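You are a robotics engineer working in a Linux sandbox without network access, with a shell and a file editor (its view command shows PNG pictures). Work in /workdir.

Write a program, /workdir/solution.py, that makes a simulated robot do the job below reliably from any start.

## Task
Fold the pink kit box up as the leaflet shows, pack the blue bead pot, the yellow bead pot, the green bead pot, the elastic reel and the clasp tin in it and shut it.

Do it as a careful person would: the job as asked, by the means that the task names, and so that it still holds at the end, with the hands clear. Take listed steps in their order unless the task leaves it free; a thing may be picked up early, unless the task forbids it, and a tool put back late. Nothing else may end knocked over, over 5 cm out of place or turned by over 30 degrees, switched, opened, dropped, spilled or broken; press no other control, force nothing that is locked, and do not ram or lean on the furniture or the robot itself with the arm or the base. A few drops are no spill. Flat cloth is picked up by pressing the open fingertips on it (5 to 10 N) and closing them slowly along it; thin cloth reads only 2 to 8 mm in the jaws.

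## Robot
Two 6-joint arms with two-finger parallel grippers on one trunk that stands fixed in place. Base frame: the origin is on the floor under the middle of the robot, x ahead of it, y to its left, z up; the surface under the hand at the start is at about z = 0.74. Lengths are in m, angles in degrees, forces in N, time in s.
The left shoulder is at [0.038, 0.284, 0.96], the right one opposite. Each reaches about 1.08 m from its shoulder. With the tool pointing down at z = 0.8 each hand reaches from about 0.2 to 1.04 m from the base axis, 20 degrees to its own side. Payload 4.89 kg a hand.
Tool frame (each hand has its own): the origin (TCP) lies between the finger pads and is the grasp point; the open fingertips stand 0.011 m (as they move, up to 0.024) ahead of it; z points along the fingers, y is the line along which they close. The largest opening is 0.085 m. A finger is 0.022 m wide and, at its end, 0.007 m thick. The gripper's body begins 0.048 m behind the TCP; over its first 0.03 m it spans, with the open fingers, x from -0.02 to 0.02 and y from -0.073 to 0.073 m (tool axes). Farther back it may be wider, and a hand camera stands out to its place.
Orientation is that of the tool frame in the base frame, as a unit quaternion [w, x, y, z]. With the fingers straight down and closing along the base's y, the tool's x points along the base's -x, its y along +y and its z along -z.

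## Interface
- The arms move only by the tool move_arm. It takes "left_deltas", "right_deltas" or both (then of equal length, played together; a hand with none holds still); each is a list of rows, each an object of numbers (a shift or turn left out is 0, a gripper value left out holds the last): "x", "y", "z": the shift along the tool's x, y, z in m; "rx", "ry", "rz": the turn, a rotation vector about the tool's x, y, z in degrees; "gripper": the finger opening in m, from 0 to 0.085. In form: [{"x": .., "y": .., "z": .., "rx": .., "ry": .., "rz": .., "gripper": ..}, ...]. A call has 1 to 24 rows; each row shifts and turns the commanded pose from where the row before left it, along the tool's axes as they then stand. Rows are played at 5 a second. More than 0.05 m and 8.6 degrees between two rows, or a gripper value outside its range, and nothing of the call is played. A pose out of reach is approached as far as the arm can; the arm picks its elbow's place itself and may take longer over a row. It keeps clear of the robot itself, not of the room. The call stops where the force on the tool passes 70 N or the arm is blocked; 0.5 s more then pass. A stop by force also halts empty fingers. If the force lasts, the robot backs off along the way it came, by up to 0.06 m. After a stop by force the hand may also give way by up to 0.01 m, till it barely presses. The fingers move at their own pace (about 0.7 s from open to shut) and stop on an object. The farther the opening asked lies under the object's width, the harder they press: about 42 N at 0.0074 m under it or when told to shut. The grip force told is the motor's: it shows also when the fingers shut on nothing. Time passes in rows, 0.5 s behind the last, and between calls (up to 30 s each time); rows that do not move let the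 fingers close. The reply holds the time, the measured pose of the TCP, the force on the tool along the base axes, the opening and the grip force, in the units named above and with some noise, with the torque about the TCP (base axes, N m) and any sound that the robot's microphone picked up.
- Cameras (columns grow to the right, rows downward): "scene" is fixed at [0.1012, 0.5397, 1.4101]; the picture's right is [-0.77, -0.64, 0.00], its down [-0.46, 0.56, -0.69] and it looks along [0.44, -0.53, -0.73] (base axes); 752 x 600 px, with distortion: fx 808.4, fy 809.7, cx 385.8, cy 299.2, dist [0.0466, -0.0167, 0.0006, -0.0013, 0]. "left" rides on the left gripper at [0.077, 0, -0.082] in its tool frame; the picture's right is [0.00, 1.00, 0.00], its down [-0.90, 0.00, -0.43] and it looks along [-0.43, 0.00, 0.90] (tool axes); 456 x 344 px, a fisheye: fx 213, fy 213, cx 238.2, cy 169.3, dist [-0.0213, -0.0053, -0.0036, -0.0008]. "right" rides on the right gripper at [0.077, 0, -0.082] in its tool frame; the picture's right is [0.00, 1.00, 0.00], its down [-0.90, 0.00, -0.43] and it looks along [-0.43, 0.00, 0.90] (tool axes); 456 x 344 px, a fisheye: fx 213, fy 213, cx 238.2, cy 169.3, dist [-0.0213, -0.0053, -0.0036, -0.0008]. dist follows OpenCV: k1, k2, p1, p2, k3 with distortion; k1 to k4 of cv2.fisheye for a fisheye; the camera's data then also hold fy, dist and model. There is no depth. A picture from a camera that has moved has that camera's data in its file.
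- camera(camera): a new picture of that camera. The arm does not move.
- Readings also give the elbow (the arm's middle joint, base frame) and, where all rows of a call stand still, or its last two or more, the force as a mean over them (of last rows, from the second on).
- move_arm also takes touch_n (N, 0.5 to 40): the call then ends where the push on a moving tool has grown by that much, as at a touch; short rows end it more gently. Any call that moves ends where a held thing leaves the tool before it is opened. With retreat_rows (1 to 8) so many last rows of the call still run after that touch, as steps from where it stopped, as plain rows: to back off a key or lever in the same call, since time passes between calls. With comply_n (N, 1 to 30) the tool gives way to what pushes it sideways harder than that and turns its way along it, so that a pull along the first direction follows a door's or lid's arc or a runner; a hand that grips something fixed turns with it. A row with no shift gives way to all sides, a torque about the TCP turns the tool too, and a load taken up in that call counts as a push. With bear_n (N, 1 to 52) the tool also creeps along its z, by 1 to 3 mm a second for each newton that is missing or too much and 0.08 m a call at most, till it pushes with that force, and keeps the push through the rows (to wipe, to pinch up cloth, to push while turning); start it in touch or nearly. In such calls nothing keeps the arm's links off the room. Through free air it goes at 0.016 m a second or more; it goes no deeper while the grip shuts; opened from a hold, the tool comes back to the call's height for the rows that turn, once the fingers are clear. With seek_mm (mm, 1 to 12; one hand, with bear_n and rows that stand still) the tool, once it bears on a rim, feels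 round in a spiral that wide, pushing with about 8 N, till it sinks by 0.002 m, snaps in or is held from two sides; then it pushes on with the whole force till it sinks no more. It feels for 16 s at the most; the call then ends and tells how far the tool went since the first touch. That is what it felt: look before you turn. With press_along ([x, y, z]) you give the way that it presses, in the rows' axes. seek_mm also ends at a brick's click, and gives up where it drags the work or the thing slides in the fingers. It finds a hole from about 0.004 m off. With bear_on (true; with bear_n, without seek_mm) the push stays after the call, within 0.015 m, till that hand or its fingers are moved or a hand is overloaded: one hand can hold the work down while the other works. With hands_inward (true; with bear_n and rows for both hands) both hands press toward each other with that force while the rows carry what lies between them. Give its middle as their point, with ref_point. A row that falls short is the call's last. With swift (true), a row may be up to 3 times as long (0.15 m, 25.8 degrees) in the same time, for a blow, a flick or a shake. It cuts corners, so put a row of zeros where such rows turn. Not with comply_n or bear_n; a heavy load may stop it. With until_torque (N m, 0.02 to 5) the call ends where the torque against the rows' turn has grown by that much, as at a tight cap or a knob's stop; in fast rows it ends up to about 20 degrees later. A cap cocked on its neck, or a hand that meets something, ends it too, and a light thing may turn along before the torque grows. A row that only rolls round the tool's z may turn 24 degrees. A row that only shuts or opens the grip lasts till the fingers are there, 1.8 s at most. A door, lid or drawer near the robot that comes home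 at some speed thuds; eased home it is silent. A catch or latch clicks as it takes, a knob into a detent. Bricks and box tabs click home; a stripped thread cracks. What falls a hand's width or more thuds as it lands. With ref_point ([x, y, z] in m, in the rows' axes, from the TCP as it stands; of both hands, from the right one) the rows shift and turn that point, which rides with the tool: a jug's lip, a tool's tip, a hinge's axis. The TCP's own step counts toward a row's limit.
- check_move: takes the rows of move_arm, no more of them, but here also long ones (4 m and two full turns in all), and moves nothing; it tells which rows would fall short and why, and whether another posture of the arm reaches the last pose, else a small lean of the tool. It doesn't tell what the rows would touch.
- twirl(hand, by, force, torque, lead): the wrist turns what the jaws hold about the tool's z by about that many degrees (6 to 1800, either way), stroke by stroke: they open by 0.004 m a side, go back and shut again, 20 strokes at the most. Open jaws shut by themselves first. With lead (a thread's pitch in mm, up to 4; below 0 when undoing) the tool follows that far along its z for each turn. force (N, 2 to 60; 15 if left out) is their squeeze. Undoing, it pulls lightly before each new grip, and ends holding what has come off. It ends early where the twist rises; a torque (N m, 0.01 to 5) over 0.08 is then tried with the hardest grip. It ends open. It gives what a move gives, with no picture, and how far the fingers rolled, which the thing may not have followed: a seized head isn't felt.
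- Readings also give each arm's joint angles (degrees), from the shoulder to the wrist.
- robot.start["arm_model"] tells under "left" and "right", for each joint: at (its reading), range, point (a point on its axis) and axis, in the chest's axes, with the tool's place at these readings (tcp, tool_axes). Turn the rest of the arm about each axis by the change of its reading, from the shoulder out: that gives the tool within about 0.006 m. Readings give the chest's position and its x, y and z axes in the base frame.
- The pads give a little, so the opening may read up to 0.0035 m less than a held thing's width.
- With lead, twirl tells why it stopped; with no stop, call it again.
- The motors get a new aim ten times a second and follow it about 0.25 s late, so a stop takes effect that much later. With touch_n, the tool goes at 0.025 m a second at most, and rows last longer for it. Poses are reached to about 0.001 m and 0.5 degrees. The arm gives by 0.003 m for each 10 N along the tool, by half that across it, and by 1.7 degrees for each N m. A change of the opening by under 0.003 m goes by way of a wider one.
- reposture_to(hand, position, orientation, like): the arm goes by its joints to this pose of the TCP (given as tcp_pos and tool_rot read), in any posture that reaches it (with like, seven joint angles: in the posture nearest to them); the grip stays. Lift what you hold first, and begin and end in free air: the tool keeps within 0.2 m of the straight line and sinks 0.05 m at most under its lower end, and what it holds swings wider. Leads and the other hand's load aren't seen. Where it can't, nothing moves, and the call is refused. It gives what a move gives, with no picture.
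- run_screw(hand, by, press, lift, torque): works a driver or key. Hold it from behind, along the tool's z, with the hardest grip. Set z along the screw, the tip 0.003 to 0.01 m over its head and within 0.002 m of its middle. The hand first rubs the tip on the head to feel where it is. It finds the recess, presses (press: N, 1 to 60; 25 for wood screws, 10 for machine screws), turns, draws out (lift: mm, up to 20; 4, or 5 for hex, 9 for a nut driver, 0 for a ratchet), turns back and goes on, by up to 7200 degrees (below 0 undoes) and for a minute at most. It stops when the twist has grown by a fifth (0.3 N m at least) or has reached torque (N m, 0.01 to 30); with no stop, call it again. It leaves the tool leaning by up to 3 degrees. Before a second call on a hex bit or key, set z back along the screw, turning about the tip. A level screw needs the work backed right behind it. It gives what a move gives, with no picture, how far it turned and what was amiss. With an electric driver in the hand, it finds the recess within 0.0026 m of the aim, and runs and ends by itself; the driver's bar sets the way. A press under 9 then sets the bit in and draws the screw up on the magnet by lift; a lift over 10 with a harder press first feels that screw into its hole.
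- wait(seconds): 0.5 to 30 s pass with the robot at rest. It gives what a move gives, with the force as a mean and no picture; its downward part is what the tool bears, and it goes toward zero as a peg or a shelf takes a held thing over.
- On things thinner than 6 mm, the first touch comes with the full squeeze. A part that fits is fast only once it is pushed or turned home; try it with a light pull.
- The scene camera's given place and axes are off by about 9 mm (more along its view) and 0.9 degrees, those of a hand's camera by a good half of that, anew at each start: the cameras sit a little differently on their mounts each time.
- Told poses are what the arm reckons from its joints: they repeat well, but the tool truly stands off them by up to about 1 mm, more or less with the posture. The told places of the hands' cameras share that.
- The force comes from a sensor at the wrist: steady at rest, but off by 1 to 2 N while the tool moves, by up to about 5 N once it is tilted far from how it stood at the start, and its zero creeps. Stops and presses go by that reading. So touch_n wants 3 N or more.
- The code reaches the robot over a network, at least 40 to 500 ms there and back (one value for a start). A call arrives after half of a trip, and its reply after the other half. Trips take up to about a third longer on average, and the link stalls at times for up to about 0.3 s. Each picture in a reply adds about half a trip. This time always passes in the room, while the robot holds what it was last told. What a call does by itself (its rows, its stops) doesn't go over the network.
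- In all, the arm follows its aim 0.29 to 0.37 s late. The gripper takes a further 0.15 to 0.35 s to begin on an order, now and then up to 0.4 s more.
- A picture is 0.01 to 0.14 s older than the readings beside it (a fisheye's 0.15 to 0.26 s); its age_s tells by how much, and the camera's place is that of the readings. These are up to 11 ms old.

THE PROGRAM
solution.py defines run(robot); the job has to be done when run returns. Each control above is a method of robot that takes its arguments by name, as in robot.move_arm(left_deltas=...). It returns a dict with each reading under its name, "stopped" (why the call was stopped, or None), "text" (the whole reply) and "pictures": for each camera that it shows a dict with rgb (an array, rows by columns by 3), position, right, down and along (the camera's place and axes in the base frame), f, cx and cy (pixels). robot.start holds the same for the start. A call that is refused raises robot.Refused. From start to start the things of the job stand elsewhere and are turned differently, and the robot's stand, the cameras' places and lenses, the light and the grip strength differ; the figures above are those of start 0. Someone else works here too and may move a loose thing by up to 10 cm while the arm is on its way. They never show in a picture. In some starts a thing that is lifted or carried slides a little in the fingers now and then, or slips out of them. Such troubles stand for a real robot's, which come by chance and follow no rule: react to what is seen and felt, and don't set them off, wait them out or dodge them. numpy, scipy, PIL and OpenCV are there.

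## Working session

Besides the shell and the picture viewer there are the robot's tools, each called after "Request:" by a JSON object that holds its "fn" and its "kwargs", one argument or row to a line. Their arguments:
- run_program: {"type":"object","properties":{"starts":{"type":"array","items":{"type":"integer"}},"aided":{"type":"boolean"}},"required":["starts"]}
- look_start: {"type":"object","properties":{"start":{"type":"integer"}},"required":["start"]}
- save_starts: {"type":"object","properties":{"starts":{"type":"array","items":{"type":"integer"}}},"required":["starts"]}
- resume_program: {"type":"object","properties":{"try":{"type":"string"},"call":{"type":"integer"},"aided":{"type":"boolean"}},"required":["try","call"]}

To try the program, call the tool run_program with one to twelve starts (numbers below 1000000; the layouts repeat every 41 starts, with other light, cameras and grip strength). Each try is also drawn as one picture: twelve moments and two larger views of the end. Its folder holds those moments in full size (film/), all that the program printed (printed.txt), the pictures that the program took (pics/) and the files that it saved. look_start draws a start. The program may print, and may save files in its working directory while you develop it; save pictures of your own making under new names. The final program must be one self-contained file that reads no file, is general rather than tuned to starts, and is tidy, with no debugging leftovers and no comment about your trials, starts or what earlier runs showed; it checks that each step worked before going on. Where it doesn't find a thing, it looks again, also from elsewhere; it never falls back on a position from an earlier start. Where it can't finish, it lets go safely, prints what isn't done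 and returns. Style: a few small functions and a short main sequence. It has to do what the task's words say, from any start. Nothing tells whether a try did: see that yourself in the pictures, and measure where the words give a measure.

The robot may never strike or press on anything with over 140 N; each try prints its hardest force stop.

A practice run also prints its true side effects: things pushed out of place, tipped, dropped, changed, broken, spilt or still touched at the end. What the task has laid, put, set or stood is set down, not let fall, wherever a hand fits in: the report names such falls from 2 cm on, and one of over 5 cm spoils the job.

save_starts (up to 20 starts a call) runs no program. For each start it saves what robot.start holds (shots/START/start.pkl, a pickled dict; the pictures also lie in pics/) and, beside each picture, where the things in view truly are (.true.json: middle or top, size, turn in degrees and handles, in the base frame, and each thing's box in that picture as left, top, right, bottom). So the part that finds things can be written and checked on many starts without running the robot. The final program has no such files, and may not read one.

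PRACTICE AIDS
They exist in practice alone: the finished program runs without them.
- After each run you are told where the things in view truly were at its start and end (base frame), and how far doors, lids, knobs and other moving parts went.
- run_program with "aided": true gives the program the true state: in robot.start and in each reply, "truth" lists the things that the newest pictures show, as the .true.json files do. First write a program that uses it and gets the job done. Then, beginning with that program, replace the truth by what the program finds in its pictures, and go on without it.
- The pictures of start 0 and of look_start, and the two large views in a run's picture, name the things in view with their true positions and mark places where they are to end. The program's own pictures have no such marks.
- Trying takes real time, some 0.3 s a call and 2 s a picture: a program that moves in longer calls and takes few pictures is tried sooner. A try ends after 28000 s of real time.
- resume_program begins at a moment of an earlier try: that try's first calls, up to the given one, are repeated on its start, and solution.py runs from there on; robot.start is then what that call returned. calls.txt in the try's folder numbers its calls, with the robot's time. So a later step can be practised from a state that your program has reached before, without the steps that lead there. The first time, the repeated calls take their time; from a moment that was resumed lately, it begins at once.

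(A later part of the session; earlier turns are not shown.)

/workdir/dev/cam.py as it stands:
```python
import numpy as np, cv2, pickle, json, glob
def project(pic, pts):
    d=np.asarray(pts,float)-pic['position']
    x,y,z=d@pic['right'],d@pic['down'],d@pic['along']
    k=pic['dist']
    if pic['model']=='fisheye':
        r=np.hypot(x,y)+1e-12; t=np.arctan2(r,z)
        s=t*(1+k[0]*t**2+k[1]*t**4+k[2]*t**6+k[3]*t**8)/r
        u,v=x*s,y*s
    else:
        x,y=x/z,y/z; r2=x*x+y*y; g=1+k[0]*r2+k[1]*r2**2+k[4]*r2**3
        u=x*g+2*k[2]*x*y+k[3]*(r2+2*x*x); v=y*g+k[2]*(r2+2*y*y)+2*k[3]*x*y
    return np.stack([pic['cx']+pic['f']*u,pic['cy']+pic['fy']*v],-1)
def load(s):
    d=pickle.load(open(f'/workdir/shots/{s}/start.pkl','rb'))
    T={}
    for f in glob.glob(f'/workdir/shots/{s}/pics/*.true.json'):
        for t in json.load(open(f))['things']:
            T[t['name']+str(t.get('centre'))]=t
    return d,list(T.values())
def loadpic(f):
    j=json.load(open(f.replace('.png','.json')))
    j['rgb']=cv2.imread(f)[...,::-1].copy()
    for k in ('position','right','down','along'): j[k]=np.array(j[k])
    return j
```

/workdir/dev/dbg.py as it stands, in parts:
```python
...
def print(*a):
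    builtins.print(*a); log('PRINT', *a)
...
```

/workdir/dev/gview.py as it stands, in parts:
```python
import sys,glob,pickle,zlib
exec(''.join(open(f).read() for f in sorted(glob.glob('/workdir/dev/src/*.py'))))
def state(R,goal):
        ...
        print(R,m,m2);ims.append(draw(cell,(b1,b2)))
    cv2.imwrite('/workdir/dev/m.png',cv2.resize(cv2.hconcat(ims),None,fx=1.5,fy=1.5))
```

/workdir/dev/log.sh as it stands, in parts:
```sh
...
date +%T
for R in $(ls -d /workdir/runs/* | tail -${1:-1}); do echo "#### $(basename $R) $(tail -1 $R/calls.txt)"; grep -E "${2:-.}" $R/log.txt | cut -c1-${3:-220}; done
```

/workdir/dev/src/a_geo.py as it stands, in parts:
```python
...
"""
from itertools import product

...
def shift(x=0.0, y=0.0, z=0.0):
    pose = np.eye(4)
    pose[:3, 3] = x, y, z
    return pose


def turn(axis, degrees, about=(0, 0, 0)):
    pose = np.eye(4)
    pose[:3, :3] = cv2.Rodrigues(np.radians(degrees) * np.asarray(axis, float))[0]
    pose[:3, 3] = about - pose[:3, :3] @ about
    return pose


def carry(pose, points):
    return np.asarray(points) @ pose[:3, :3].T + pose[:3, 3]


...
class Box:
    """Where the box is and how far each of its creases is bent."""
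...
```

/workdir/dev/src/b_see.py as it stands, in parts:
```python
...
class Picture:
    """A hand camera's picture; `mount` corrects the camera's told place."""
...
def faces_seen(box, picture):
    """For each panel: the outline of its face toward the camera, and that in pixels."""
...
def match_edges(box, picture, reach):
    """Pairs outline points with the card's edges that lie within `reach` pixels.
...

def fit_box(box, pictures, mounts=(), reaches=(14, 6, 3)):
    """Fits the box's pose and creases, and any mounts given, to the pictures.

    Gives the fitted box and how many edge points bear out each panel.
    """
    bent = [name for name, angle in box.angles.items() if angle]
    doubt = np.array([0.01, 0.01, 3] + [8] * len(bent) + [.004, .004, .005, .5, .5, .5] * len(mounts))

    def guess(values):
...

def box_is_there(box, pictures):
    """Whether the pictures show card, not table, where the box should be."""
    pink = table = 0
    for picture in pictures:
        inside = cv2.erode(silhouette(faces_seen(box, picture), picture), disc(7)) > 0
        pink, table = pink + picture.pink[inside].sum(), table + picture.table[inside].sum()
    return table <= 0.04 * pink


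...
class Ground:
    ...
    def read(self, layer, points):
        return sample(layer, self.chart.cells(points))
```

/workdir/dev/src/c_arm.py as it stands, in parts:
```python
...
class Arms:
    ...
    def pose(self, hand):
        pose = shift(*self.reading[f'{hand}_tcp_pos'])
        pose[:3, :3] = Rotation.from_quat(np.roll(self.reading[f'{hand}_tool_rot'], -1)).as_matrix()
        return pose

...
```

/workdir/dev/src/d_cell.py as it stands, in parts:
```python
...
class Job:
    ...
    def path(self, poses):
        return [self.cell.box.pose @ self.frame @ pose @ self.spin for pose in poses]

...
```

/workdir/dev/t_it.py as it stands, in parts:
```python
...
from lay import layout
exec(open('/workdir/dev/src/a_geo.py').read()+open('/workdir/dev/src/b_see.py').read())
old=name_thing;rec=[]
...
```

```bash
cd /workdir; python3 - <<'EOF'
p='/workdir/dev/src/b_see.py';s=open(p).read()
a=s.index('def fit_box');b=s.index('def box_is_there')
s=s[:a]+'''def fit_box(box, pictures, loose=(), mounts=()):
    """Fits the box's pose, its `loose` creases and any mounts given to the pictures.

    Gives the fitted box and how many edge points bear out each panel.
    """
    bent = [name for name, angle in box.angles.items() if angle or name in loose]
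    doubt = np.array([0.004, 0.004, 1.5] + [8 if name in loose else 1 for name in bent]
                     + [.003, .003, .005, .4, .4, .4] * len(mounts))

    def guess(values, names=bent):
        x, y, yaw, *rest = values * doubt
        for mount, correction in zip(mounts, np.reshape(rest[len(bent):], (-1, 6))):
            mount[:] = correction
        changed = {name: box.angles[name] + change for name, change in zip(bent, rest) if name in names}
        return Box(box.pose @ shift(x, y) @ turn(Z, yaw), {**box.angles, **changed})

    def misses(values):
        frames = guess(values).frames()
        return np.concatenate([[]] + [((picture.pixels(carry(frames[name], line)) - pixels) * normals).sum(axis=1)
                                      for picture, name, line, pixels, normals in matches])

    values = np.zeros(len(doubt))
    for reach in (16, 10, 5, 3):
        matches = [(picture, *match) for picture in pictures
                   for match in match_edges(guess(values), picture, reach)]
        for spread in (reach, reach / 4):
            weights = 1 / np.hypot(1, misses(values) / spread)
            values = least_squares(lambda v: np.r_[v, weights * misses(v)], values, method='lm', ftol=0.01).x
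    names = [name for _, name, line, *_ in matches for _ in line]
    return guess(values, loose), Counter(name for name, miss in zip(names, misses(values)) if abs(miss) < 1.5)


'''+s[b:]
open(p,'w').write(s)
p='/workdir/dev/src/a_geo.py';s=open(p).read()
s=s.replace("from itertools import product","from collections import Counter\nfrom itertools import product")
open(p,'w').write(s)
EOF
cat > dev/rp.py <<'EOF'
"""offline access to a run's pictures"""
import sys,glob,pickle,zlib,time,re;sys.path.insert(0,'/workdir/dev')
from cam import loadpic
exec(''.join(open(f).read() for f in sorted(glob.glob('/workdir/dev/src/*.py'))))
np.set_printoptions(precision=1,suppress=True,linewidth=200)
class Run:
    def __init__(s,n):
        s.R=R=glob.glob('/workdir/runs/%s*'%n)[0]
        s.states={f.split('state_')[1][:-3].replace('_',' '):pickle.loads(zlib.decompress(open(f,'rb').read())) for f in glob.glob(R+'/state_*')}
        calls=[int(l.split()[0]) for l in open(R+'/calls.txt') if 'camera' in l]
        files=[f for f in sorted(glob.glob(R+'/pics/*.png')) if '/000_' not in f]
        s.files=dict(zip(calls[::-1],files[::-1]));s.mounts=next(iter(s.states.values()))['mounts']
    def pic(s,c):
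        f=s.files[c];return Picture(loadpic(f),s.mounts['left' if 'left' in f else 'right'].copy())
    def box(s,goal): return Box(*s.states[goal]['box'])
def overlay(p,box,txt=''):
    im=p.data['rgb'][...,::-1].copy()
    for _,px in faces_seen(box,p).values(): cv2.polylines(im,[np.int32(px*16)],True,(0,255,0),1,shift=4)
    cv2.putText(im,txt,(2,16),0,.6,(0,255,255),2);return im
def classes(p):
    im=p.data['rgb'][...,::-1]//3;im[p.pink]=(180,120,255);im[p.table]=(200,100,0);return im
def save(ims,cols,scale=1):
    ims=ims+[ims[0]*0]*(-len(ims)%cols);im=cv2.vconcat([cv2.hconcat(ims[i:i+cols]) for i in range(0,len(ims),cols)])
    cv2.imwrite('/workdir/dev/m.png',cv2.resize(im,None,fx=scale,fy=scale,interpolation=cv2.INTER_AREA))
def diff(a,b): D=np.linalg.inv(a)@b;return np.array([D[0,3]*1e3,D[1,3]*1e3,np.degrees(np.arctan2(D[1,0],D[0,0]))])
EOF
cat > /tmp/t.py <<'EOF'
import sys;sys.path.insert(0,'/workdir/dev')
from rp import *
r=Run('042');A={};ims=[]
def T(call,goal,ang={},show=False):
    A.update(ang);b=Box(r.box(goal).pose,A);P=[r.pic(call-1),r.pic(call)];t0=time.time()
    f,sup=fit_box(Box(b.pose@shift(.004,-.003)@turn(Z,1),A),P,list(ang))
    print(call,diff(b.pose,f.pose),{k:(round(f.angles[k]),sup[k]) for k in ang},sup.total(),box_is_there(f,P),'%.1f'%(time.time()-t0))
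    if show: ims.extend([overlay(p,f,str(call)) for p in P]+[classes(p) for p in P])
T(40,'left side up',{'right side':88});T(58,'right back ear in',{'left side':88})
T(71,'left back ear in',{'right back ear':88});T(85,'right front ear in',{'left back ear':88});T(99,'left front ear in',{'right front ear':88});T(113,'front wall up',{'left front ear':88})
T(128,'front wall up',{'front wall':38});T(154,'inner wall rolled over',{'front wall':38,'wall top':5})
T(186,'right wing in',{'front wall':89.5,'wall top':82,'inner wall':97});T(225,'left wing in',{'right wing':82});T(243,'left wing in',{'left wing':82},1);T(303,'back wall creased',{'flap':88})
T(306,'back wall creased',{},1);T(332,'back wall up',{'back wall':18,'flap':80},1)
save(ims,4,.62)
EOF
python3 /tmp/t.py
```

```text
40 [-0.1 -0.1 -0. ] {'right side': (86, 22)} 161 True 0.3
58 [ 0.1 -0.2  0. ] {'left side': (81, 20)} 184 True 0.4
71 [ 0.2 -0.1  0. ] {'right back ear': (89, 7)} 80 True 0.3
85 [ 0.1 -0.3 -0. ] {'left back ear': (86, 9)} 146 True 0.4
99 [-0.  -0.1  0. ] {'right front ear': (90, 6)} 105 True 0.4
113 [-0.   0.2  0. ] {'left front ear': (86, 7)} 144 True 0.4
128 [0.  0.3 0. ] {'front wall': (9, 14)} 120 True 0.4
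154 [0.2 0.2 0. ] {'front wall': (40, 14), 'wall top': (3, 2)} 106 True 0.5
186 [-0.1  0.2 -0. ] {'front wall': (89, 42), 'wall top': (94, 35), 'inner wall': (93, 25)} 330 True 0.7
225 [-0.1 -0.1 -0. ] {'right wing': (80, 27)} 225 True 1.0
243 [1.8 1.4 0.1] {'left wing': (86, 18)} 227 True 0.6
303 [-0.8 -0.3 -0.2] {'flap': (82, 30)} 87 True 0.5
306 [-0.4  0.1 -0.5] {} 188 True 0.8
332 [ 0.1 -0.3  0.1] {'back wall': (10, 12), 'flap': (78, 19)} 189 True 0.8
```

View /workdir/dev/m.png

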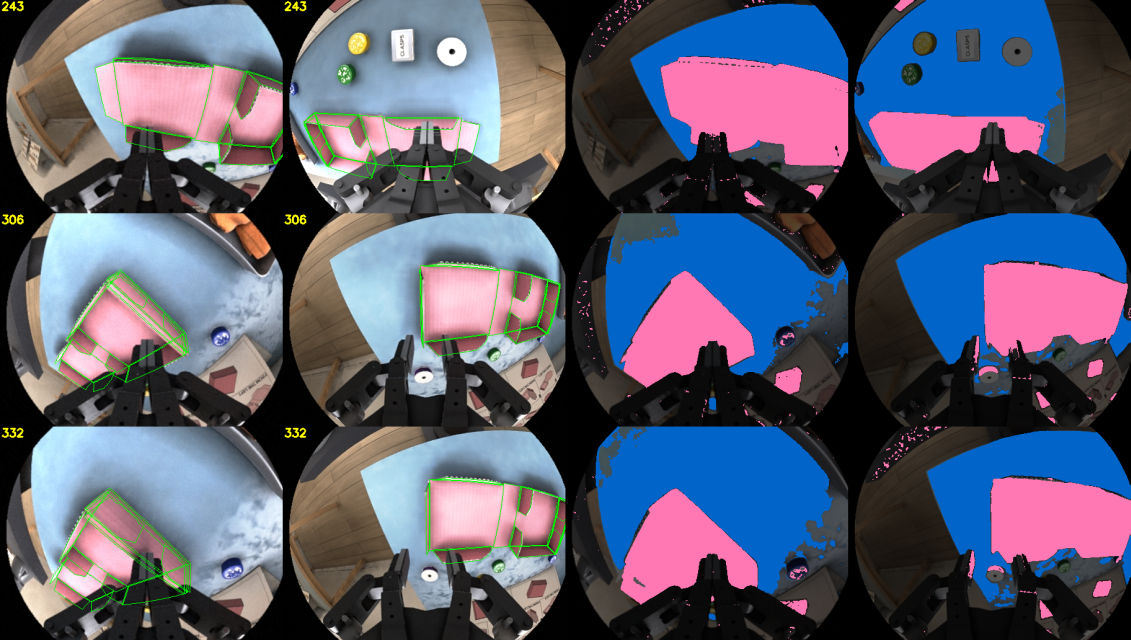

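```bash
cd /workdir && wc -l dev/src/*.py && cat dev/src/a_geo.py
```

```text
  166 dev/src/a_geo.py
  247 dev/src/b_see.py
  140 dev/src/c_arm.py
  219 dev/src/d_cell.py
  401 dev/src/e_steps.py
 1173 total
"""Fold the pink kit box, pack the five things in it and shut it.

Poses are 4 x 4 matrices.  The box frame lies on the table under the middle of
the box's floor, with y toward the lid and z up.  One hand holds the card down
while the other folds; which hand does what is planned anew for each fold.
"""
from collections import Counter
from itertools import product

import cv2
import numpy as np
from scipy import ndimage
from scipy.optimize import least_squares
from scipy.spatial import cKDTree
from scipy.spatial.distance import cdist
from scipy.spatial.transform import Rotation

X, Y, Z = np.eye(3)
TABLE = 0.74        # height of the table top
CARD = 0.0026       # thickness of the card
TIP = 0.0235        # how far the shut fingertips stand ahead of the TCP
HOVER = 0.1         # height at which the fingertips pass over the walls
HANDS = {'left': 1, 'right': -1}
SIDES = {'right': 1, 'left': -1}

# For each thing: its width between the jaws and its place in the box.
THINGS = {
    'blue bead pot': (0.037, (-0.002, 0.003)),
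    'yellow bead pot': (0.037, (0.0, -0.042)),
    'green bead pot': (0.037, (-0.047, 0.003)),
    'elastic reel': (0.044, (0.046, 0.003)),
    'clasp tin': (0.051, (0.0, 0.049)),
}
THING_HEIGHT = 0.017


class Trouble(Exception):
    """A step did not go as it should."""


# ---------------------------------------------------------------- geometry

def sin(degrees):
    return np.sin(np.radians(degrees))


def cos(degrees):
    return np.cos(np.radians(degrees))


def norm(vectors):
    return np.linalg.norm(vectors, axis=-1)


def unit(vectors):
    return vectors / (norm(vectors)[..., None] + 1e-12)


def shift(x=0.0, y=0.0, z=0.0):
    pose = np.eye(4)
    pose[:3, 3] = x, y, z
    return pose


def turn(axis, degrees, about=(0, 0, 0)):
    pose = np.eye(4)
    pose[:3, :3] = cv2.Rodrigues(np.radians(degrees) * np.asarray(axis, float))[0]
    pose[:3, 3] = about - pose[:3, :3] @ about
    return pose


def carry(pose, points):
    return np.asarray(points) @ pose[:3, :3].T + pose[:3, 3]


def grid(xs, ys):
    return np.array([(x, y, 0.0) for x, y in product(xs, ys)])


def tool(point, yaw=0, lean=(0, 0), at=(0, 0, TIP)):
    """A tool that points down with its own point `at` on `point`.

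    Its x axis points to `yaw`; its wrist leans toward x and y by `lean`.
    """
    return (shift(*point) @ turn((-lean[1], lean[0], 0), 1) @ turn(Z, yaw)
            @ turn(X, 180) @ shift(*-np.asarray(at)))


# ---------------------------------------------------------------- the box

class Panel:
    """A flat piece of the blank; its crease's frame has x pointing across it."""

    def __init__(self, parent, hinge, heading, corners):
        self.parent = parent
        self.crease = shift(*hinge) @ turn(Z, heading)
        corners = np.array([(x, y, CARD / 2) for x, y in corners])
        if cv2.contourArea(np.float32(corners[:, :2]), oriented=True) < 0:
            corners = corners[::-1]
        sides = [np.linspace(a, b, int(norm(b - a) / 0.008) + 1, endpoint=False)
                 for a, b in zip(corners, np.roll(corners, -1, axis=0))]
        self.outline = np.vstack(sides)
        self.reach = carry(np.linalg.inv(self.crease), corners)[:, 0].max()

    def folded(self, angle):
        return turn(-self.crease[:3, 1], angle, self.crease[:3, 3] + Z * CARD / 2)


def cut_blank():
    def whole(*half):
        return list(half) + [(-x, y) for x, y in half[::-1]]

    panels = {
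        'floor': Panel(None, (0, 0), 0, whole((.0765, -.0815), (.0765, .0818))),
        'front wall': Panel('floor', (0, -.0815), -90, whole((.078, -.1315), (.078, -.0815))),
        'wall top': Panel('front wall', (0, -.1315), -90, whole((.074, -.1384), (.074, -.1315))),
        'inner wall': Panel('wall top', (0, -.1384), -90, whole(
            (.023, -.1865), (.028, -.1895), (.057, -.1895), (.061, -.1865), (.071, -.1865),
            (.074, -.1384))),
        'back wall': Panel('floor', (0, .0818), 90, whole((.076, .0818), (.076, .1319))),
        'lid': Panel('back wall', (0, .1319), 90, whole((.072, .1319), (.072, .2846))),
        'flap': Panel('lid', (0, .2846), 90, whole((.0665, .2846), (.055, .326))),
    }
    side = np.array([(.0765, -.078), (.1267, -.078), (.1267, .078), (.0765, .078)])
    ear = np.array([(.0803, .078), (.1245, .078), (.1245, .117), (.114, .1365), (.0803, .1365)])
    wing = np.array([(.072, .139), (.08, .14), (.087, .144), (.097, .154), (.1055, .167),
                     (.1135, .183), (.1135, .261), (.072, .279)])
    for name, sx in SIDES.items():
        panels[f'{name} side'] = Panel('floor', (sx * .0765, 0), 90 - 90 * sx, side * (sx, 1))
        panels[f'{name} wing'] = Panel('lid', (sx * .072, .222), 90 - 90 * sx, wing * (sx, 1))
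        for end, sy in (('front', -1), ('back', 1)):
            panels[f'{name} {end} ear'] = Panel(f'{name} side', (sx * .1, sy * .078), 90 * sy,
                                                ear * (sx, sy))
    return panels


PANELS = cut_blank()


class Box:
    """Where the box is and how far each of its creases is bent."""

    def __init__(self, pose, angles=()):
        self.pose = pose
        self.angles = {**dict.fromkeys(PANELS, 0.0), **dict(angles)}

    def bent(self, angles):
        return Box(self.pose, {**self.angles, **angles})

    def frames(self):
        frames = {}
        for name, panel in PANELS.items():
            frames[name] = frames.get(panel.parent, self.pose) @ panel.folded(self.angles[name])
        return frames

    def outlines(self):
        return {name: carry(frame, PANELS[name].outline) for name, frame in self.frames().items()}

    def raised(self, without=()):
        """Points on all card that stands up from the table."""
        points = np.vstack([line.mean(0) + share * (line - line.mean(0))
                            for name, line in self.outlines().items() if name not in without
                            for share in (1, 0.65, 0.3)])
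        return points[points[:, 2] > TABLE + 0.012]
```

```bash
cd /workdir && cat dev/src/b_see.py
```

```text
# ---------------------------------------------------------------- seeing

def sample(image, pixels):
    """The image's values at rows of (column, row) places, 0 outside it."""
    return cv2.remap(np.float32(image), np.float32(pixels), None, cv2.INTER_LINEAR)


def disc(size):
    return cv2.getStructuringElement(cv2.MORPH_ELLIPSE, (size, size))


class Picture:
    """A hand camera's picture; `mount` corrects the camera's told place."""

    def __init__(self, data, mount):
        self.data, self.mount = data, mount
        self.told = np.eye(4)
        self.told[:3] = np.transpose([data[key] for key in ('right', 'down', 'along', 'position')])
        rgb = cv2.GaussianBlur(np.float32(data['rgb']), (0, 0), 0.7) + 4
        self.red = rgb[..., 0]
        self.lit = rgb.max(axis=2) > 45
        tint = cv2.GaussianBlur(np.log(rgb[..., ::2] / rgb[..., 1:2]), (0, 0), 0.7)
        bluish = self.lit & (tint[..., 0] < -0.12) & (tint[..., 1] > 0.03)
        # How much redder and bluer than the table each pixel is.
        self.tint = tint - (np.median(tint[bluish], axis=0) if bluish.any() else (-0.22, 0.14))
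        redder, bluer = self.tint[..., 0], self.tint[..., 1]
        self.pink = self.lit & (redder + bluer > 0.15) & (redder > 0.14) & (bluer > -0.17)
        self.table = self.lit & (abs(redder + bluer) < 0.11) & (abs(bluer - redder - 0.06) < 0.2)

    def frame(self):
        return self.told @ shift(*self.mount[:3]) @ turn(self.mount[3:], 1)

    def pixels(self, points):
        local = carry(np.linalg.inv(self.frame()), points)
        off_axis = norm(local[..., :2]) + 1e-9
        angle = np.minimum(np.arctan2(off_axis, local[..., 2]), 1.5)
        bent = angle * np.polyval([*self.data['dist'][3::-1], 1], angle ** 2)
        focal, centre = (self.data['f'], self.data['fy']), (self.data['cx'], self.data['cy'])
        return centre + local[..., :2] * (bent / off_axis)[..., None] * focal


class Chart:
    """A square grid over the table, to draw pictures on as seen from above."""

    def __init__(self, centre, half, pitch):
        self.corner, self.pitch = np.asarray(centre[:2]) - half, pitch
        self.size = int(2 * half / pitch)

    def cells(self, points):
        return (np.asarray(points)[..., :2] - self.corner) / self.pitch

    def places(self, cells, height=0.0):
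        flat = self.corner + np.asarray(cells) * self.pitch
        return np.concatenate([flat, np.full_like(flat[..., :1], TABLE + height)], axis=-1)

    def points(self, height=0.0):
        return self.places(np.indices((self.size, self.size)).T, height)

    def footprint(self, box):
        mask = np.zeros((self.size, self.size), np.uint8)
        for line in box.outlines().values():
            cv2.fillPoly(mask, [np.int32(self.cells(line) * 16)], 1, shift=4)
        return mask


def search_box(angles, pictures):
    """The rough pose at which a box, so folded, best covers what is pink."""
    chart, stencil = Chart((0.55, 0), 0.8, 0.006), Chart((0, 0), 0.372, 0.006)
    votes = sum(sample(p.pink - 1.0 * p.table, p.pixels(chart.points())) for p in pictures)
    votes = np.clip(votes, -1, 1)
    finds = []
    for yaw in range(0, 360, 3):
        inside = np.float32(stencil.footprint(Box(turn(Z, yaw), angles)))
        around = cv2.dilate(inside, disc(9)) - inside
        _, score, _, corner = cv2.minMaxLoc(cv2.matchTemplate(votes, inside - around, cv2.TM_CCORR))
        finds.append((score / inside.sum(), yaw, corner))
    score, yaw, corner = max(finds)
    if score < 0.35:
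        return None
    return Box(shift(*chart.places(corner + stencil.cells((0, 0)))) @ turn(Z, yaw), angles)


def faces_seen(box, picture):
    """For each panel: the outline of its face toward the camera, and that in pixels."""
    eye, faces = picture.frame()[:3, 3], {}
    for name, frame in box.frames().items():
        facing = np.sign(carry(np.linalg.inv(frame), eye)[2] - CARD / 2)
        line = (PANELS[name].outline + facing * Z * CARD / 2)[::1 if facing > 0 else -1]
        faces[name] = line, picture.pixels(carry(frame, line))
    return faces


def silhouette(faces, picture):
    mask = np.zeros(picture.red.shape, np.uint8)
    for _, pixels in faces.values():
        cv2.fillPoly(mask, [np.int32(pixels * 16)], 1, shift=4)
    return mask


def match_edges(box, picture, reach):
    """Pairs outline points with the card's edges that lie within `reach` pixels.

    Gives (panel, points on the blank, pixels of the edges, their normals).
    """
    faces = faces_seen(box, picture)
    covered = silhouette(faces, picture)
    steps = np.arange(-reach, reach + 0.1, 0.25)
    for name, (line, pixels) in faces.items():
        run = np.roll(pixels, -1, axis=0) - pixels
        line, pixels = (line + np.roll(line, -1, axis=0)) / 2, pixels + run / 2
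        normals = unit(run[:, ::-1] * (-1, 1))

        def across(image, offsets):
            return sample(image, pixels[:, None] + normals[:, None] * offsets[:, None])

        usable = across(covered, np.arange(2.5, 11, 2)).max(axis=1) < 0.5
        beyond = picture.table
        if name.endswith('ear') and box.angles[name] > 45 and box.angles['wall top'] < 45:
            usable, beyond = abs(line[:, 0]) > 0.115, picture.table | picture.pink
        drop = across(picture.red, steps - 1) - across(picture.red, steps + 1)
        drop *= (across(picture.pink, steps - 2.5) > 0.5) & (across(beyond, steps + 8) > 0.5)
        best = drop.argmax(axis=1)
        found = usable & (drop.max(axis=1) > 12) & (best > 0) & (best < len(steps) - 1)
        if found.any():
            yield name, line[found], (pixels + normals * steps[best, None])[found], normals[found]


def fit_box(box, pictures, loose=(), mounts=()):
    """Fits the box's pose, its `loose` creases and any mounts given to the pictures.

    Gives the fitted box and how many edge points bear out each panel.
    """
    bent = [name for name, angle in box.angles.items() if angle or name in loose]
    doubt = np.array([0.004, 0.004, 1.5] + [8 if name in loose else 1 for name in bent]
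                     + [.003, .003, .005, .4, .4, .4] * len(mounts))

    def guess(values, names=bent):
        x, y, yaw, *rest = values * doubt
        for mount, correction in zip(mounts, np.reshape(rest[len(bent):], (-1, 6))):
            mount[:] = correction
        changed = {name: box.angles[name] + change for name, change in zip(bent, rest) if name in names}
        return Box(box.pose @ shift(x, y) @ turn(Z, yaw), {**box.angles, **changed})

    def misses(values):
        frames = guess(values).frames()
        return np.concatenate([[]] + [((picture.pixels(carry(frames[name], line)) - pixels) * normals).sum(axis=1)
                                      for picture, name, line, pixels, normals in matches])

    values = np.zeros(len(doubt))
    for reach in (16, 10, 5, 3):
        matches = [(picture, *match) for picture in pictures
                   for match in match_edges(guess(values), picture, reach)]
        for spread in (reach, reach / 4):
            weights = 1 / np.hypot(1, misses(values) / spread)
            values = least_squares(lambda v: np.r_[v, weights * misses(v)], values, method='lm', ftol=0.01).x
    names = [name for _, name, line, *_ in matches for _ in line]
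    return guess(values, loose), Counter(name for name, miss in zip(names, misses(values)) if abs(miss) < 1.5)


def box_is_there(box, pictures):
    """Whether the pictures show card, not table, where the box should be."""
    pink = table = 0
    for picture in pictures:
        inside = cv2.erode(silhouette(faces_seen(box, picture), picture), disc(7)) > 0
        pink, table = pink + picture.pink[inside].sum(), table + picture.table[inside].sum()
    return table <= 0.04 * pink


def rectangle(mask):
    return cv2.minAreaRect(cv2.findNonZero(np.uint8(mask)))


def name_thing(tint, top_sides):
    """Tells the pots by their colour, the reel and the tin by their white tops."""
    redder, bluer = tint
    short, long = sorted(top_sides)
    if bluer > 0.08 and bluer > redder:
        return 'blue bead pot'
    if redder + bluer < -0.12 and redder < 0.08:
        return 'green bead pot'
    if bluer < -0.24:
        return 'yellow bead pot' if redder < 0.38 else None
    if 0.039 < short and long < min(0.05, 1.17 * short):
        return 'elastic reel'
    return 'clasp tin' if 0.028 < short < 0.041 and 0.043 < long < 0.058 else None


def spot_things(picture, box):
    """The things in the picture: for each, its pose and how poor the view of it is."""
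    eye = picture.frame()[:3, 3]
    chart = Chart(eye, 1.2 * (eye[2] - TABLE), 0.0016)
    pixels = picture.pixels(chart.points(THING_HEIGHT))
    red, tint = sample(picture.red, pixels), sample(picture.tint, pixels)
    usual = cv2.medianBlur(np.uint8(red.clip(0, 255)), 61)
    card = picture.pink & cv2.dilate(silhouette(faces_seen(box, picture), picture), disc(7))
    ground = (sample(picture.table, pixels) > 0.5) & (red < 1.17 * usual) | (sample(card, pixels) > 0.5)
    odd = cv2.morphologyEx(np.uint8(~ground), cv2.MORPH_CLOSE, disc(3))
    blobs, _ = ndimage.label(cv2.morphologyEx(odd, cv2.MORPH_OPEN, disc(15)))
    things = {}
    for index, area in enumerate(np.bincount(blobs.ravel()) * chart.pitch ** 2):
        if not 0.0008 < area < 0.0036:
            continue
        blob = blobs == index
        around = (cv2.dilate(np.uint8(blob), disc(9)) > 0) & ~blob
        centre, sides, yaw = rectangle(blob & (red >= 0.85 * np.percentile(red[blob], 80)))
        name = name_thing(tint[blob].mean(axis=0), np.multiply(sides, chart.pitch))
        if not name or ground[around].mean() < 0.7:
            continue
        place = chart.places(centre)
        if name.endswith('pot'):    # top and side together have their middle halfway up
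            place = chart.places(rectangle(blob)[0])
            place[:2] += (place - eye)[:2] * THING_HEIGHT / 2 / (eye[2] - TABLE)
        poorness = norm(place - eye) + norm((place - eye)[:2])
        if poorness < things.get(name, (None, np.inf))[1]:
            things[name] = shift(*place) @ turn(Z, yaw + 90 * (sides[0] > sides[1])), poorness
    return things


class Ground:
    """Where the table ends and what else stands on it."""

    def __init__(self, box, pictures):
        self.chart = chart = Chart(box.pose[:3, 3], 0.6, 0.005)
        views = [picture.pixels(chart.points()) for picture in pictures]
        table = sum(sample(p.table, view) for p, view in zip(pictures, views)) > 0.9
        table = cv2.morphologyEx(np.uint8(table), cv2.MORPH_OPEN, disc(3)) > 0
        card = cv2.dilate(chart.footprint(box), disc(3)) > 0
        parts, _ = ndimage.label(table | card)
        free = parts == np.bincount(parts[card]).argmax()
        top = np.zeros(free.shape, np.uint8)
        cv2.fillConvexPoly(top, cv2.convexHull(cv2.findNonZero(np.uint8(free & table))), 1)
        depth = ndimage.distance_transform_edt
        self.inland = (depth(top) - depth(1 - top)) * chart.pitch
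        taken = cv2.morphologyEx(np.uint8((top > 0) & ~free), cv2.MORPH_OPEN, disc(13))
        self.room = (depth(1 - taken) - depth(taken)) * chart.pitch
        # The basket with the orange cloth is low; anything else may lean up high.
        cloth = sum(sample(p.lit & (p.tint[..., 0] - p.tint[..., 1] > 0.9), view)
                    for p, view in zip(pictures, views)) > 0.9
        parts, count = ndimage.label(taken)
        low = np.nan_to_num(ndimage.mean(cloth, parts, range(count + 1))) > 0.3
        heights = np.minimum(0.03 + 1.7 * -self.room, np.where(low[parts], 0.07, 0.28))
        self.clutter = (chart.points() + Z * heights[..., None])[::2, ::2][taken[::2, ::2] > 0]

    def read(self, layer, points):
        return sample(layer, self.chart.cells(points))
```

```bash
cd /workdir && cat dev/src/c_arm.py dev/src/d_cell.py
```

```text
# ---------------------------------------------------------------- the arms

ARM_ROOT = np.array([0.06, 0.42, 0.96])


def arm_axes(hand, wrist, along):
    """For wrist centres and tool directions: the arm's root, its plane and its wrist axis."""
    side = HANDS[hand]
    root = ARM_ROOT * (1, side, 1)
    away = (wrist - root)[..., :2]
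    pan = np.arctan2(away[..., 1], away[..., 0]) + side * np.arcsin(0.134 / norm(away).clip(0.14))
    ahead = np.stack([np.cos(pan), np.sin(pan), 0 * pan], axis=-1)
    outward = side * np.cross(Z, ahead)
    return root, ahead, outward, side * unit(np.cross(along, outward))


def wrist_of(poses):
    return poses[..., :3, 3] - 0.242 * poses[..., :3, 2]


def roll_of(hand, poses):
    """The angle of the last joint."""
    x, along = poses[..., :3, 0], poses[..., :3, 2]
    zero = -arm_axes(hand, wrist_of(poses), along)[3]
    return np.degrees(np.arctan2((np.cross(zero, x) * along).sum(-1), (zero * x).sum(-1)))


def between(hand, start, end, shares):
    """Poses on the way from start to end, with the last joint staying in its range."""
    shares = np.asarray(shares)[:, None]
    poses = start + shares[..., None] * (end - start)
    along = poses[:, :3, 2] = unit(poses[:, :3, 2])
    zero = -arm_axes(hand, wrist_of(poses), along)[3]
    roll = (1 - shares) * roll_of(hand, start) + shares * roll_of(hand, end)
    poses[:, :3, 0] = cos(roll) * zero + sin(roll) * np.cross(along, zero)
    poses[:, :3, 1] = np.cross(along, poses[:, :3, 0])
    return poses


def rows_between(hand, start, ends):
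    """How many rows the way to each end takes at travelling speed."""
    tilt = np.degrees(norm(ends[..., :3, 2] - start[:3, 2]))
    roll = roll_of(hand, ends) - roll_of(hand, start)
    return np.hypot(norm(ends[..., :3, 3] - start[:3, 3]) / 0.04, np.hypot(tilt, roll) / 7.5)


def hand_balls(gap):
    """The hand as balls (x, y, z, radius) in the tool frame."""
    balls = [(0, side * y, height, radius) for side in (-1, 1) for y, height, radius in (
        (gap / 2 + .001, .01, .01), (gap / 2 + .001, .028, .01), (.45 * gap + .016, .058, .017),
        (.2 * gap + .045, .082, .017), (.1 * gap + .04, .105, .018))]
    balls += [(0, 0, .085, .02), (0, 0, .125, .038), (0, 0, .165, .04), (0, 0, .215, .042),
              (.077, 0, .105, .021), (.055, 0, .13, .016), (-.045, 0, .14, .022)]
    return np.array(balls) * (1, 1, -1, 1) + (0, 0, TIP, 0)


def arm_balls(hand, poses, gap):
    """Hand and arm as balls for each pose: centres, radii, and the reach to spare."""
    wrist = wrist_of(poses)
    root, ahead, outward, axis = arm_axes(hand, wrist, poses[..., :3, 2])
    bend = wrist - 0.1 * axis
    far, high = ((bend - root) * ahead).sum(-1), (bend - root)[..., 2]
    span = np.hypot(far, high)
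    rise = np.arctan2(high, far) + np.arccos(((.425 ** 2 + span ** 2 - .392 ** 2) / (.85 * span)).clip(-1, 1))
    elbow = root + 0.425 * (np.cos(rise)[..., None] * ahead + np.sin(rise)[..., None] * Z)
    joints = [wrist, bend, bend + .127 * outward, elbow, elbow - .138 * outward, root - .138 * outward]
    own = hand_balls(gap)
    centres = [poses[..., :3, :3] @ ball[:3] + poses[..., :3, 3] for ball in own]
    radii = list(own[:, 3])
    for a, b, count, radius in zip(joints, joints[1:], (2, 3, 7, 2, 5), (.052, .052, .05, .065, .06)):
        centres += [a + (b - a) * k / count for k in range(count)]
        radii += [radius] * count
    from_trunk = poses[..., 0, 3] - 0.06 * (poses[..., 0, 2] + abs(poses[..., 0, 1])) - 0.185
    spare = np.min([(168 - abs(roll_of(hand, poses))) / 600, 0.8 - span, span - 0.16, far - 0.06, from_trunk], axis=0)
    return np.stack(centres, axis=-2), np.array(radii), spare


def parked(hand):
    return tool((0.4, 0.42 * HANDS[hand], TABLE + 0.3), 180)


class Arms:
    """Moves the hands through poses in the base frame and keeps their readings."""

    def __init__(self, robot):
        self.robot, self.reading = robot, dict(robot.start)
        self.aim = {hand: self.pose(hand) for hand in HANDS}
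        self.gap = dict.fromkeys(HANDS, 0.085)

    def pose(self, hand):
        pose = shift(*self.reading[f'{hand}_tcp_pos'])
        pose[:3, :3] = Rotation.from_quat(np.roll(self.reading[f'{hand}_tool_rot'], -1)).as_matrix()
        return pose

    def force(self, hand):
        return np.array(self.reading.get(f'{hand}_mean force') or self.reading[f'{hand}_wrist_force'])

    def opening(self, hand):
        return self.reading[f'{hand}_finger_gap']

    def rows(self, paths, step):
        """Cuts paths of equally many poses into rows of at most `step` metres."""
        rows, now = {hand: [] for hand in paths}, dict(self.aim)
        for poses in zip(*paths.values()):
            moves = [np.linalg.inv(now[hand]) @ pose for hand, pose in zip(paths, poses)]
            spins = [Rotation.from_matrix(move[:3, :3]).as_rotvec(degrees=True) for move in moves]
            count = 1 + int(max(max(norm(move[:3, 3]) for move in moves) / step, norm(spins).max() / 8.5))
            for hand, move, spin in zip(paths, moves, spins):
                for k in range(count):
                    values = *(move[:3, 3] @ turn(spin, k / count)[:3, :3]), *spin
                    rows[hand].append({key: float(value) / count for key, value
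                                       in zip(('x', 'y', 'z', 'rx', 'ry', 'rz'), values)})
            now.update(zip(paths, poses))
        return rows

    def move(self, paths, step=0.049, gaps=(), **options):
        """Plays the paths together; gives False where the hands did not get to their ends."""
        rows = self.rows(paths, step)
        for hand, gap in dict(gaps).items():
            rows[hand][0]['gripper'] = self.gap[hand] = float(gap)
        for first in range(0, len(next(iter(rows.values()))), 24):
            chunk = {f'{hand}_deltas': own[first:first + 24] for hand, own in rows.items()}
            self.reading = self.robot.move_arm(**chunk, **options)
            if self.reading['stopped']:
                self.aim = {hand: self.pose(hand) for hand in HANDS}
                return False
        self.aim.update({hand: path[-1] for hand, path in paths.items()})
        short = [hand for hand in paths
                 if norm((self.pose(hand) - self.aim[hand])[:3, 3]) > 0.005 + norm(self.force(hand)) / 1500]
        self.aim.update({hand: self.pose(hand) for hand in short})
        return not short

    def follow(self, paths, **options):
        if not self.move(paths, **options):
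            raise Trouble(self.reading['stopped'] or 'the arm does not reach that far')

    def wait(self, seconds):
        self.reading = self.robot.wait(seconds=seconds)


# ---------------------------------------------------------------- planning

TRUNK = np.array([(x, y / 50, z) for y in range(-25, 26) for x, z in ((.15, .76), (.15, .8), (.11, .8))])
HALF_TURNS = [turn(Z, 0), turn(Z, 180)]


def crowding(clearance):
    """The cost of passing something this closely."""
    return 20 * np.exp(-np.maximum(clearance, -0.05) / 0.007)


def pressing(points, leans=(20, 30, 40)):
    """All the ways for a shut hand to stand on one of the points."""
    poses = []
    for lean in [(0, 0)] + [(k * cos(to), k * sin(to)) for k in leans for to in range(0, 360, 30)]:
        for yaw in range(0, 360, 30):
            up = tool((0, 0, 0), yaw, lean)[2, :2].round(2)
            poses.append(tool((0, 0, 0), yaw, lean, at=(*(-np.sign(up) * (0.011, 0.006)), TIP)))
    return np.concatenate([shift(*point) @ poses for point in points])


class Job:
    """A hand at work in a frame that rides on the box."""

    def __init__(self, cell, hand, frame, spin):
        self.cell, self.hand, self.frame, self.spin = cell, hand, frame, spin
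        self.zero = np.zeros(3)

    def path(self, poses):
        return [self.cell.box.pose @ self.frame @ pose @ self.spin for pose in poses]

    def move(self, poses, **options):
        self.cell.arms.follow({self.hand: self.path(poses)}, **options)

    def push(self, poses, **options):
        """Moves, stands still and gives the force that the hand then meets."""
        self.move(poses + poses[-1:] * 3, **options)
        return norm(self.cell.arms.force(self.hand) - self.zero)

    def land(self, pose):
        """Comes straight down to the pose, feeling its way over the last of it."""
        self.move([shift(z=0.022) @ pose] * 3, step=0.03)
        self.zero = self.cell.arms.force(self.hand)
        self.move([pose], step=0.005, touch_n=15)

    def grip(self, gap):
        arms = self.cell.arms
        arms.move({self.hand: [arms.aim[self.hand]]}, gaps={self.hand: gap})
        return arms.opening(self.hand)


class Cell:
    """The robot and what it knows of the box, the things and the table."""

    def __init__(self, robot):
        self.arms = Arms(robot)
        self.mounts = {hand: np.zeros(6) for hand in HANDS}
        self.box = self.ground = self.holder = None
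        self.things, self.support = {}, {}

    def picture(self, hand):
        return Picture(self.arms.robot.camera(camera=hand)['pictures'][hand], self.mounts[hand])

    def note_things(self, pictures):
        finds = [find for picture in pictures for find in spot_things(picture, self.box).items()]
        seen = {name: pose for name, (pose, _) in sorted(finds, key=lambda find: -find[1][1])}
        self.things.update(seen)
        return seen

    def look(self, *hands):
        """Brings the box and the things up to date; gives the things seen."""
        pictures = [self.picture(hand) for hand in hands]
        box, support = fit_box(self.box, pictures)
        if not box_is_there(box, pictures):
            raise Trouble('the box does not look as it should')
        self.box, self.support = box, support
        return self.note_things(pictures)

    def holds(self, points):
        """The ways to press on those of the box's points that the table bears."""
        inland = self.ground.read(self.ground.inland, carry(self.box.pose, points)[None])[0]
        return pressing(np.asarray(points)[inland >= min(0.015, inland.max())] + Z * CARD)

    def obstacles(self, without=(), stages=()):
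        """All that a hand must not touch, with the box as it is and as it will be."""
        points = [TRUNK] + ([self.ground.clutter] if self.ground else [])
        if self.box:
            points += [self.box.bent(angles).raised(without) for angles in ({}, *stages)]
        rim = [(0.022 * cos(a), 0.022 * sin(a), THING_HEIGHT) for a in range(0, 360, 30)]
        points += [carry(pose, rim) for name, pose in self.things.items() if name not in without]
        return cKDTree(np.vstack(points))

    def rate(self, hand, paths, gap, obstacles):
        """The cost of each of the paths for this hand, with its balls."""
        centres, radii, spare = arm_balls(hand, paths, gap)
        clearance = obstacles.query(centres, distance_upper_bound=0.12)[0] - radii
        cost = crowding(clearance).max(axis=1).sum(axis=-1) / 2 + crowding(1.5 * spare.min(axis=1))
        cost += 4 * (1 + paths[:, 0, 2, 2])
        return cost + rows_between(hand, self.arms.aim[hand], paths[:, 0]) / 15, centres, radii

    def stands(self, hand, holds, stages):
        """Where the other hand might be meanwhile: the best poses with costs and balls."""
        aim = self.arms.aim[hand]
        if holds is None:
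            poses = between(hand, lifted(aim), parked(hand), np.linspace(0, 1, 7))
        else:
            poses = np.array([aim] * (hand == self.holder) + list(self.box.pose @ holds))
        cost, centres, radii = self.rate(hand, poses[:, None], 0, self.obstacles((), stages))
        best = np.argsort(cost)[:500]
        return poses[best], cost[best], centres[best, 0], radii

    def choose(self, keys, ways, holds, gap, touched, stages, hands):
        """The hand and the way that do the key poses best, and the other hand's pose."""
        paths = [Job(self, None, *way).path(keys) for way in ways]
        paths = np.array([[lifted(path[0]), *path, lifted(path[-1])] for path in paths])
        obstacles, options = self.obstacles(touched), []
        for hand in hands:
            cost, centres, radii = self.rate(hand, paths, gap, obstacles)
            poses, extra, others, their_radii = self.stands(other(hand), holds, stages)
            for index in np.argsort(cost)[:6]:
                apart = cdist(others.reshape(-1, 3), centres[index].reshape(-1, 3)) - np.tile(radii, len(keys) + 2)
                apart = (apart.min(axis=1).reshape(len(poses), -1) - their_radii).min(axis=1)
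                total = cost[index] + extra + crowding(apart - 0.04 * (holds is None))
                options.append((total.min(), hand, ways[index], poses[total.argmin()]))
        total, *best = min(options, key=lambda option: option[0])
        if total > 200:
            raise Trouble('there is no room for the hands')
        return best

    def route_cost(self, paths, obstacles, gaps):
        """How much closer to anything the hands come on the way than at its ends."""
        balls = {hand: arm_balls(hand, np.array(paths.get(hand, [self.arms.aim[hand]])), gaps[hand])
                 for hand in HANDS}
        (left, radii, _), (right, _, _) = balls.values()
        clearances = [(norm(left[:, :, None] - right[:, None]) - radii - radii[:, None]).min(axis=(1, 2))]
        clearances += [(obstacles.query(balls[hand][0], distance_upper_bound=0.12)[0] - radii).min(axis=1)
                       for hand in paths]
        costs = crowding(np.array(clearances) - 0.01)
        return (costs.max(axis=1) - costs[:, [0, -1]].max(axis=1)).sum()

    def travel(self, goals, gaps=()):
        """Takes hands through free air to their goals, by a detour if need be."""
        aim, obstacles = self.arms.aim, self.obstacles()
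        stops = {hand: {'a': aim[hand], 'A': lifted(aim[hand], 0.26), 'P': parked(hand),
                        'G': lifted(goal, 0.26), 'g': goal} for hand, goal in goals.items()}
        routes = []
        for codes in product(('aggg', 'aagg', 'aaag', 'aAGg', 'aPPg', 'aPGg', 'aAPg'), repeat=len(goals)):
            paths = {hand: [aim[hand]] for hand in goals}
            for leg in range(3):
                ends = {hand: (stops[hand][code[leg]], stops[hand][code[leg + 1]])
                        for hand, code in zip(goals, codes)}
                count = int(max(rows_between(hand, *ends[hand]) for hand in goals) + 0.999)
                for hand in goals:
                    paths[hand].extend(between(hand, *ends[hand], np.linspace(0, 1, count + 1)[1:]))
            risk = self.route_cost(paths, obstacles, {**self.arms.gap, **dict(gaps)})
            routes.append((risk + len(paths[hand]) / 10, paths))
            if risk < 0.5 and len(routes) == 1:
                break
        paths = min(routes, key=lambda route: route[0])[1]
        self.arms.follow({hand: path[1:] + [goals[hand]] * 2 for hand, path in paths.items()}, gaps=gaps)

    def lift(self, *hands):
        """Takes hands straight up to where they pass over the walls."""
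        aim = self.arms.aim
        paths = {hand: [lifted(aim[hand])] for hand in hands
                 if lifted(aim[hand])[2, 3] > aim[hand][2, 3] + 0.002}
        if paths:
            self.arms.move(paths, step=0.03)
        if self.holder in hands:
            self.holder = None

    def begin(self, keys, ways, holds=None, gap=0.0, touched=(), stages=(), hands=HANDS, press=0.013):
        """Brings a hand over the first key pose, the other onto a hold or out of the way.

        A way is a frame on the box with a spin of the tool.  `touched` names what
        the working hand may touch, and `stages` the folds that the box will go through.
        """
        if self.holder and not self.still_holds(holds):
            self.lift(*HANDS)
        hand, way, stand = self.choose(keys, ways, holds, gap, touched, stages, hands)
        job, helper = Job(self, hand, *way), other(hand)
        goals, gaps = {hand: lifted(job.path(keys)[0]), helper: lifted(stand)}, {hand: gap, helper: 0}
        if np.allclose(stand, self.arms.aim[helper]):
            del goals[helper]
        self.lift(*goals)
        self.travel(goals, {hand: gaps[hand] for hand in goals if gaps[hand] != self.arms.gap[hand]})
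        if holds is not None:
            self.look(*HANDS)
            if not self.holder:
                self.hold(helper, holds, press)
        return job

    def still_holds(self, holds):
        """Whether the holding hand stands about where one of the holds is."""
        if holds is None:
            return False
        tips = (self.box.pose @ holds @ shift(z=TIP))[:, :3, 3]
        return norm(tips - carry(self.arms.aim[self.holder], Z * TIP)).min() < 0.02

    def hold(self, hand, holds, press):
        """Presses on the hold that the hand is over; the arm gives by `press`."""
        misses = (self.box.pose @ holds - self.arms.aim[hand])[:, :2]
        pose = holds[abs(misses).sum(axis=(1, 2)).argmin()]
        job = Job(self, hand, shift(), shift())
        job.land(shift(z=0.004) @ pose)
        self.holder = hand
        if job.push([shift(z=-press) @ pose], step=0.004) < 1200 * press:
            raise Trouble('the holding hand does not bear on the card')


def other(hand):
    return 'right' if hand == 'left' else 'left'


def lifted(pose, height=HOVER):
    """The pose, raised until the fingertips are at least this far over the table."""
    return shift(z=max(0.0, TABLE + height - carry(pose, Z * TIP)[2])) @ pose
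```

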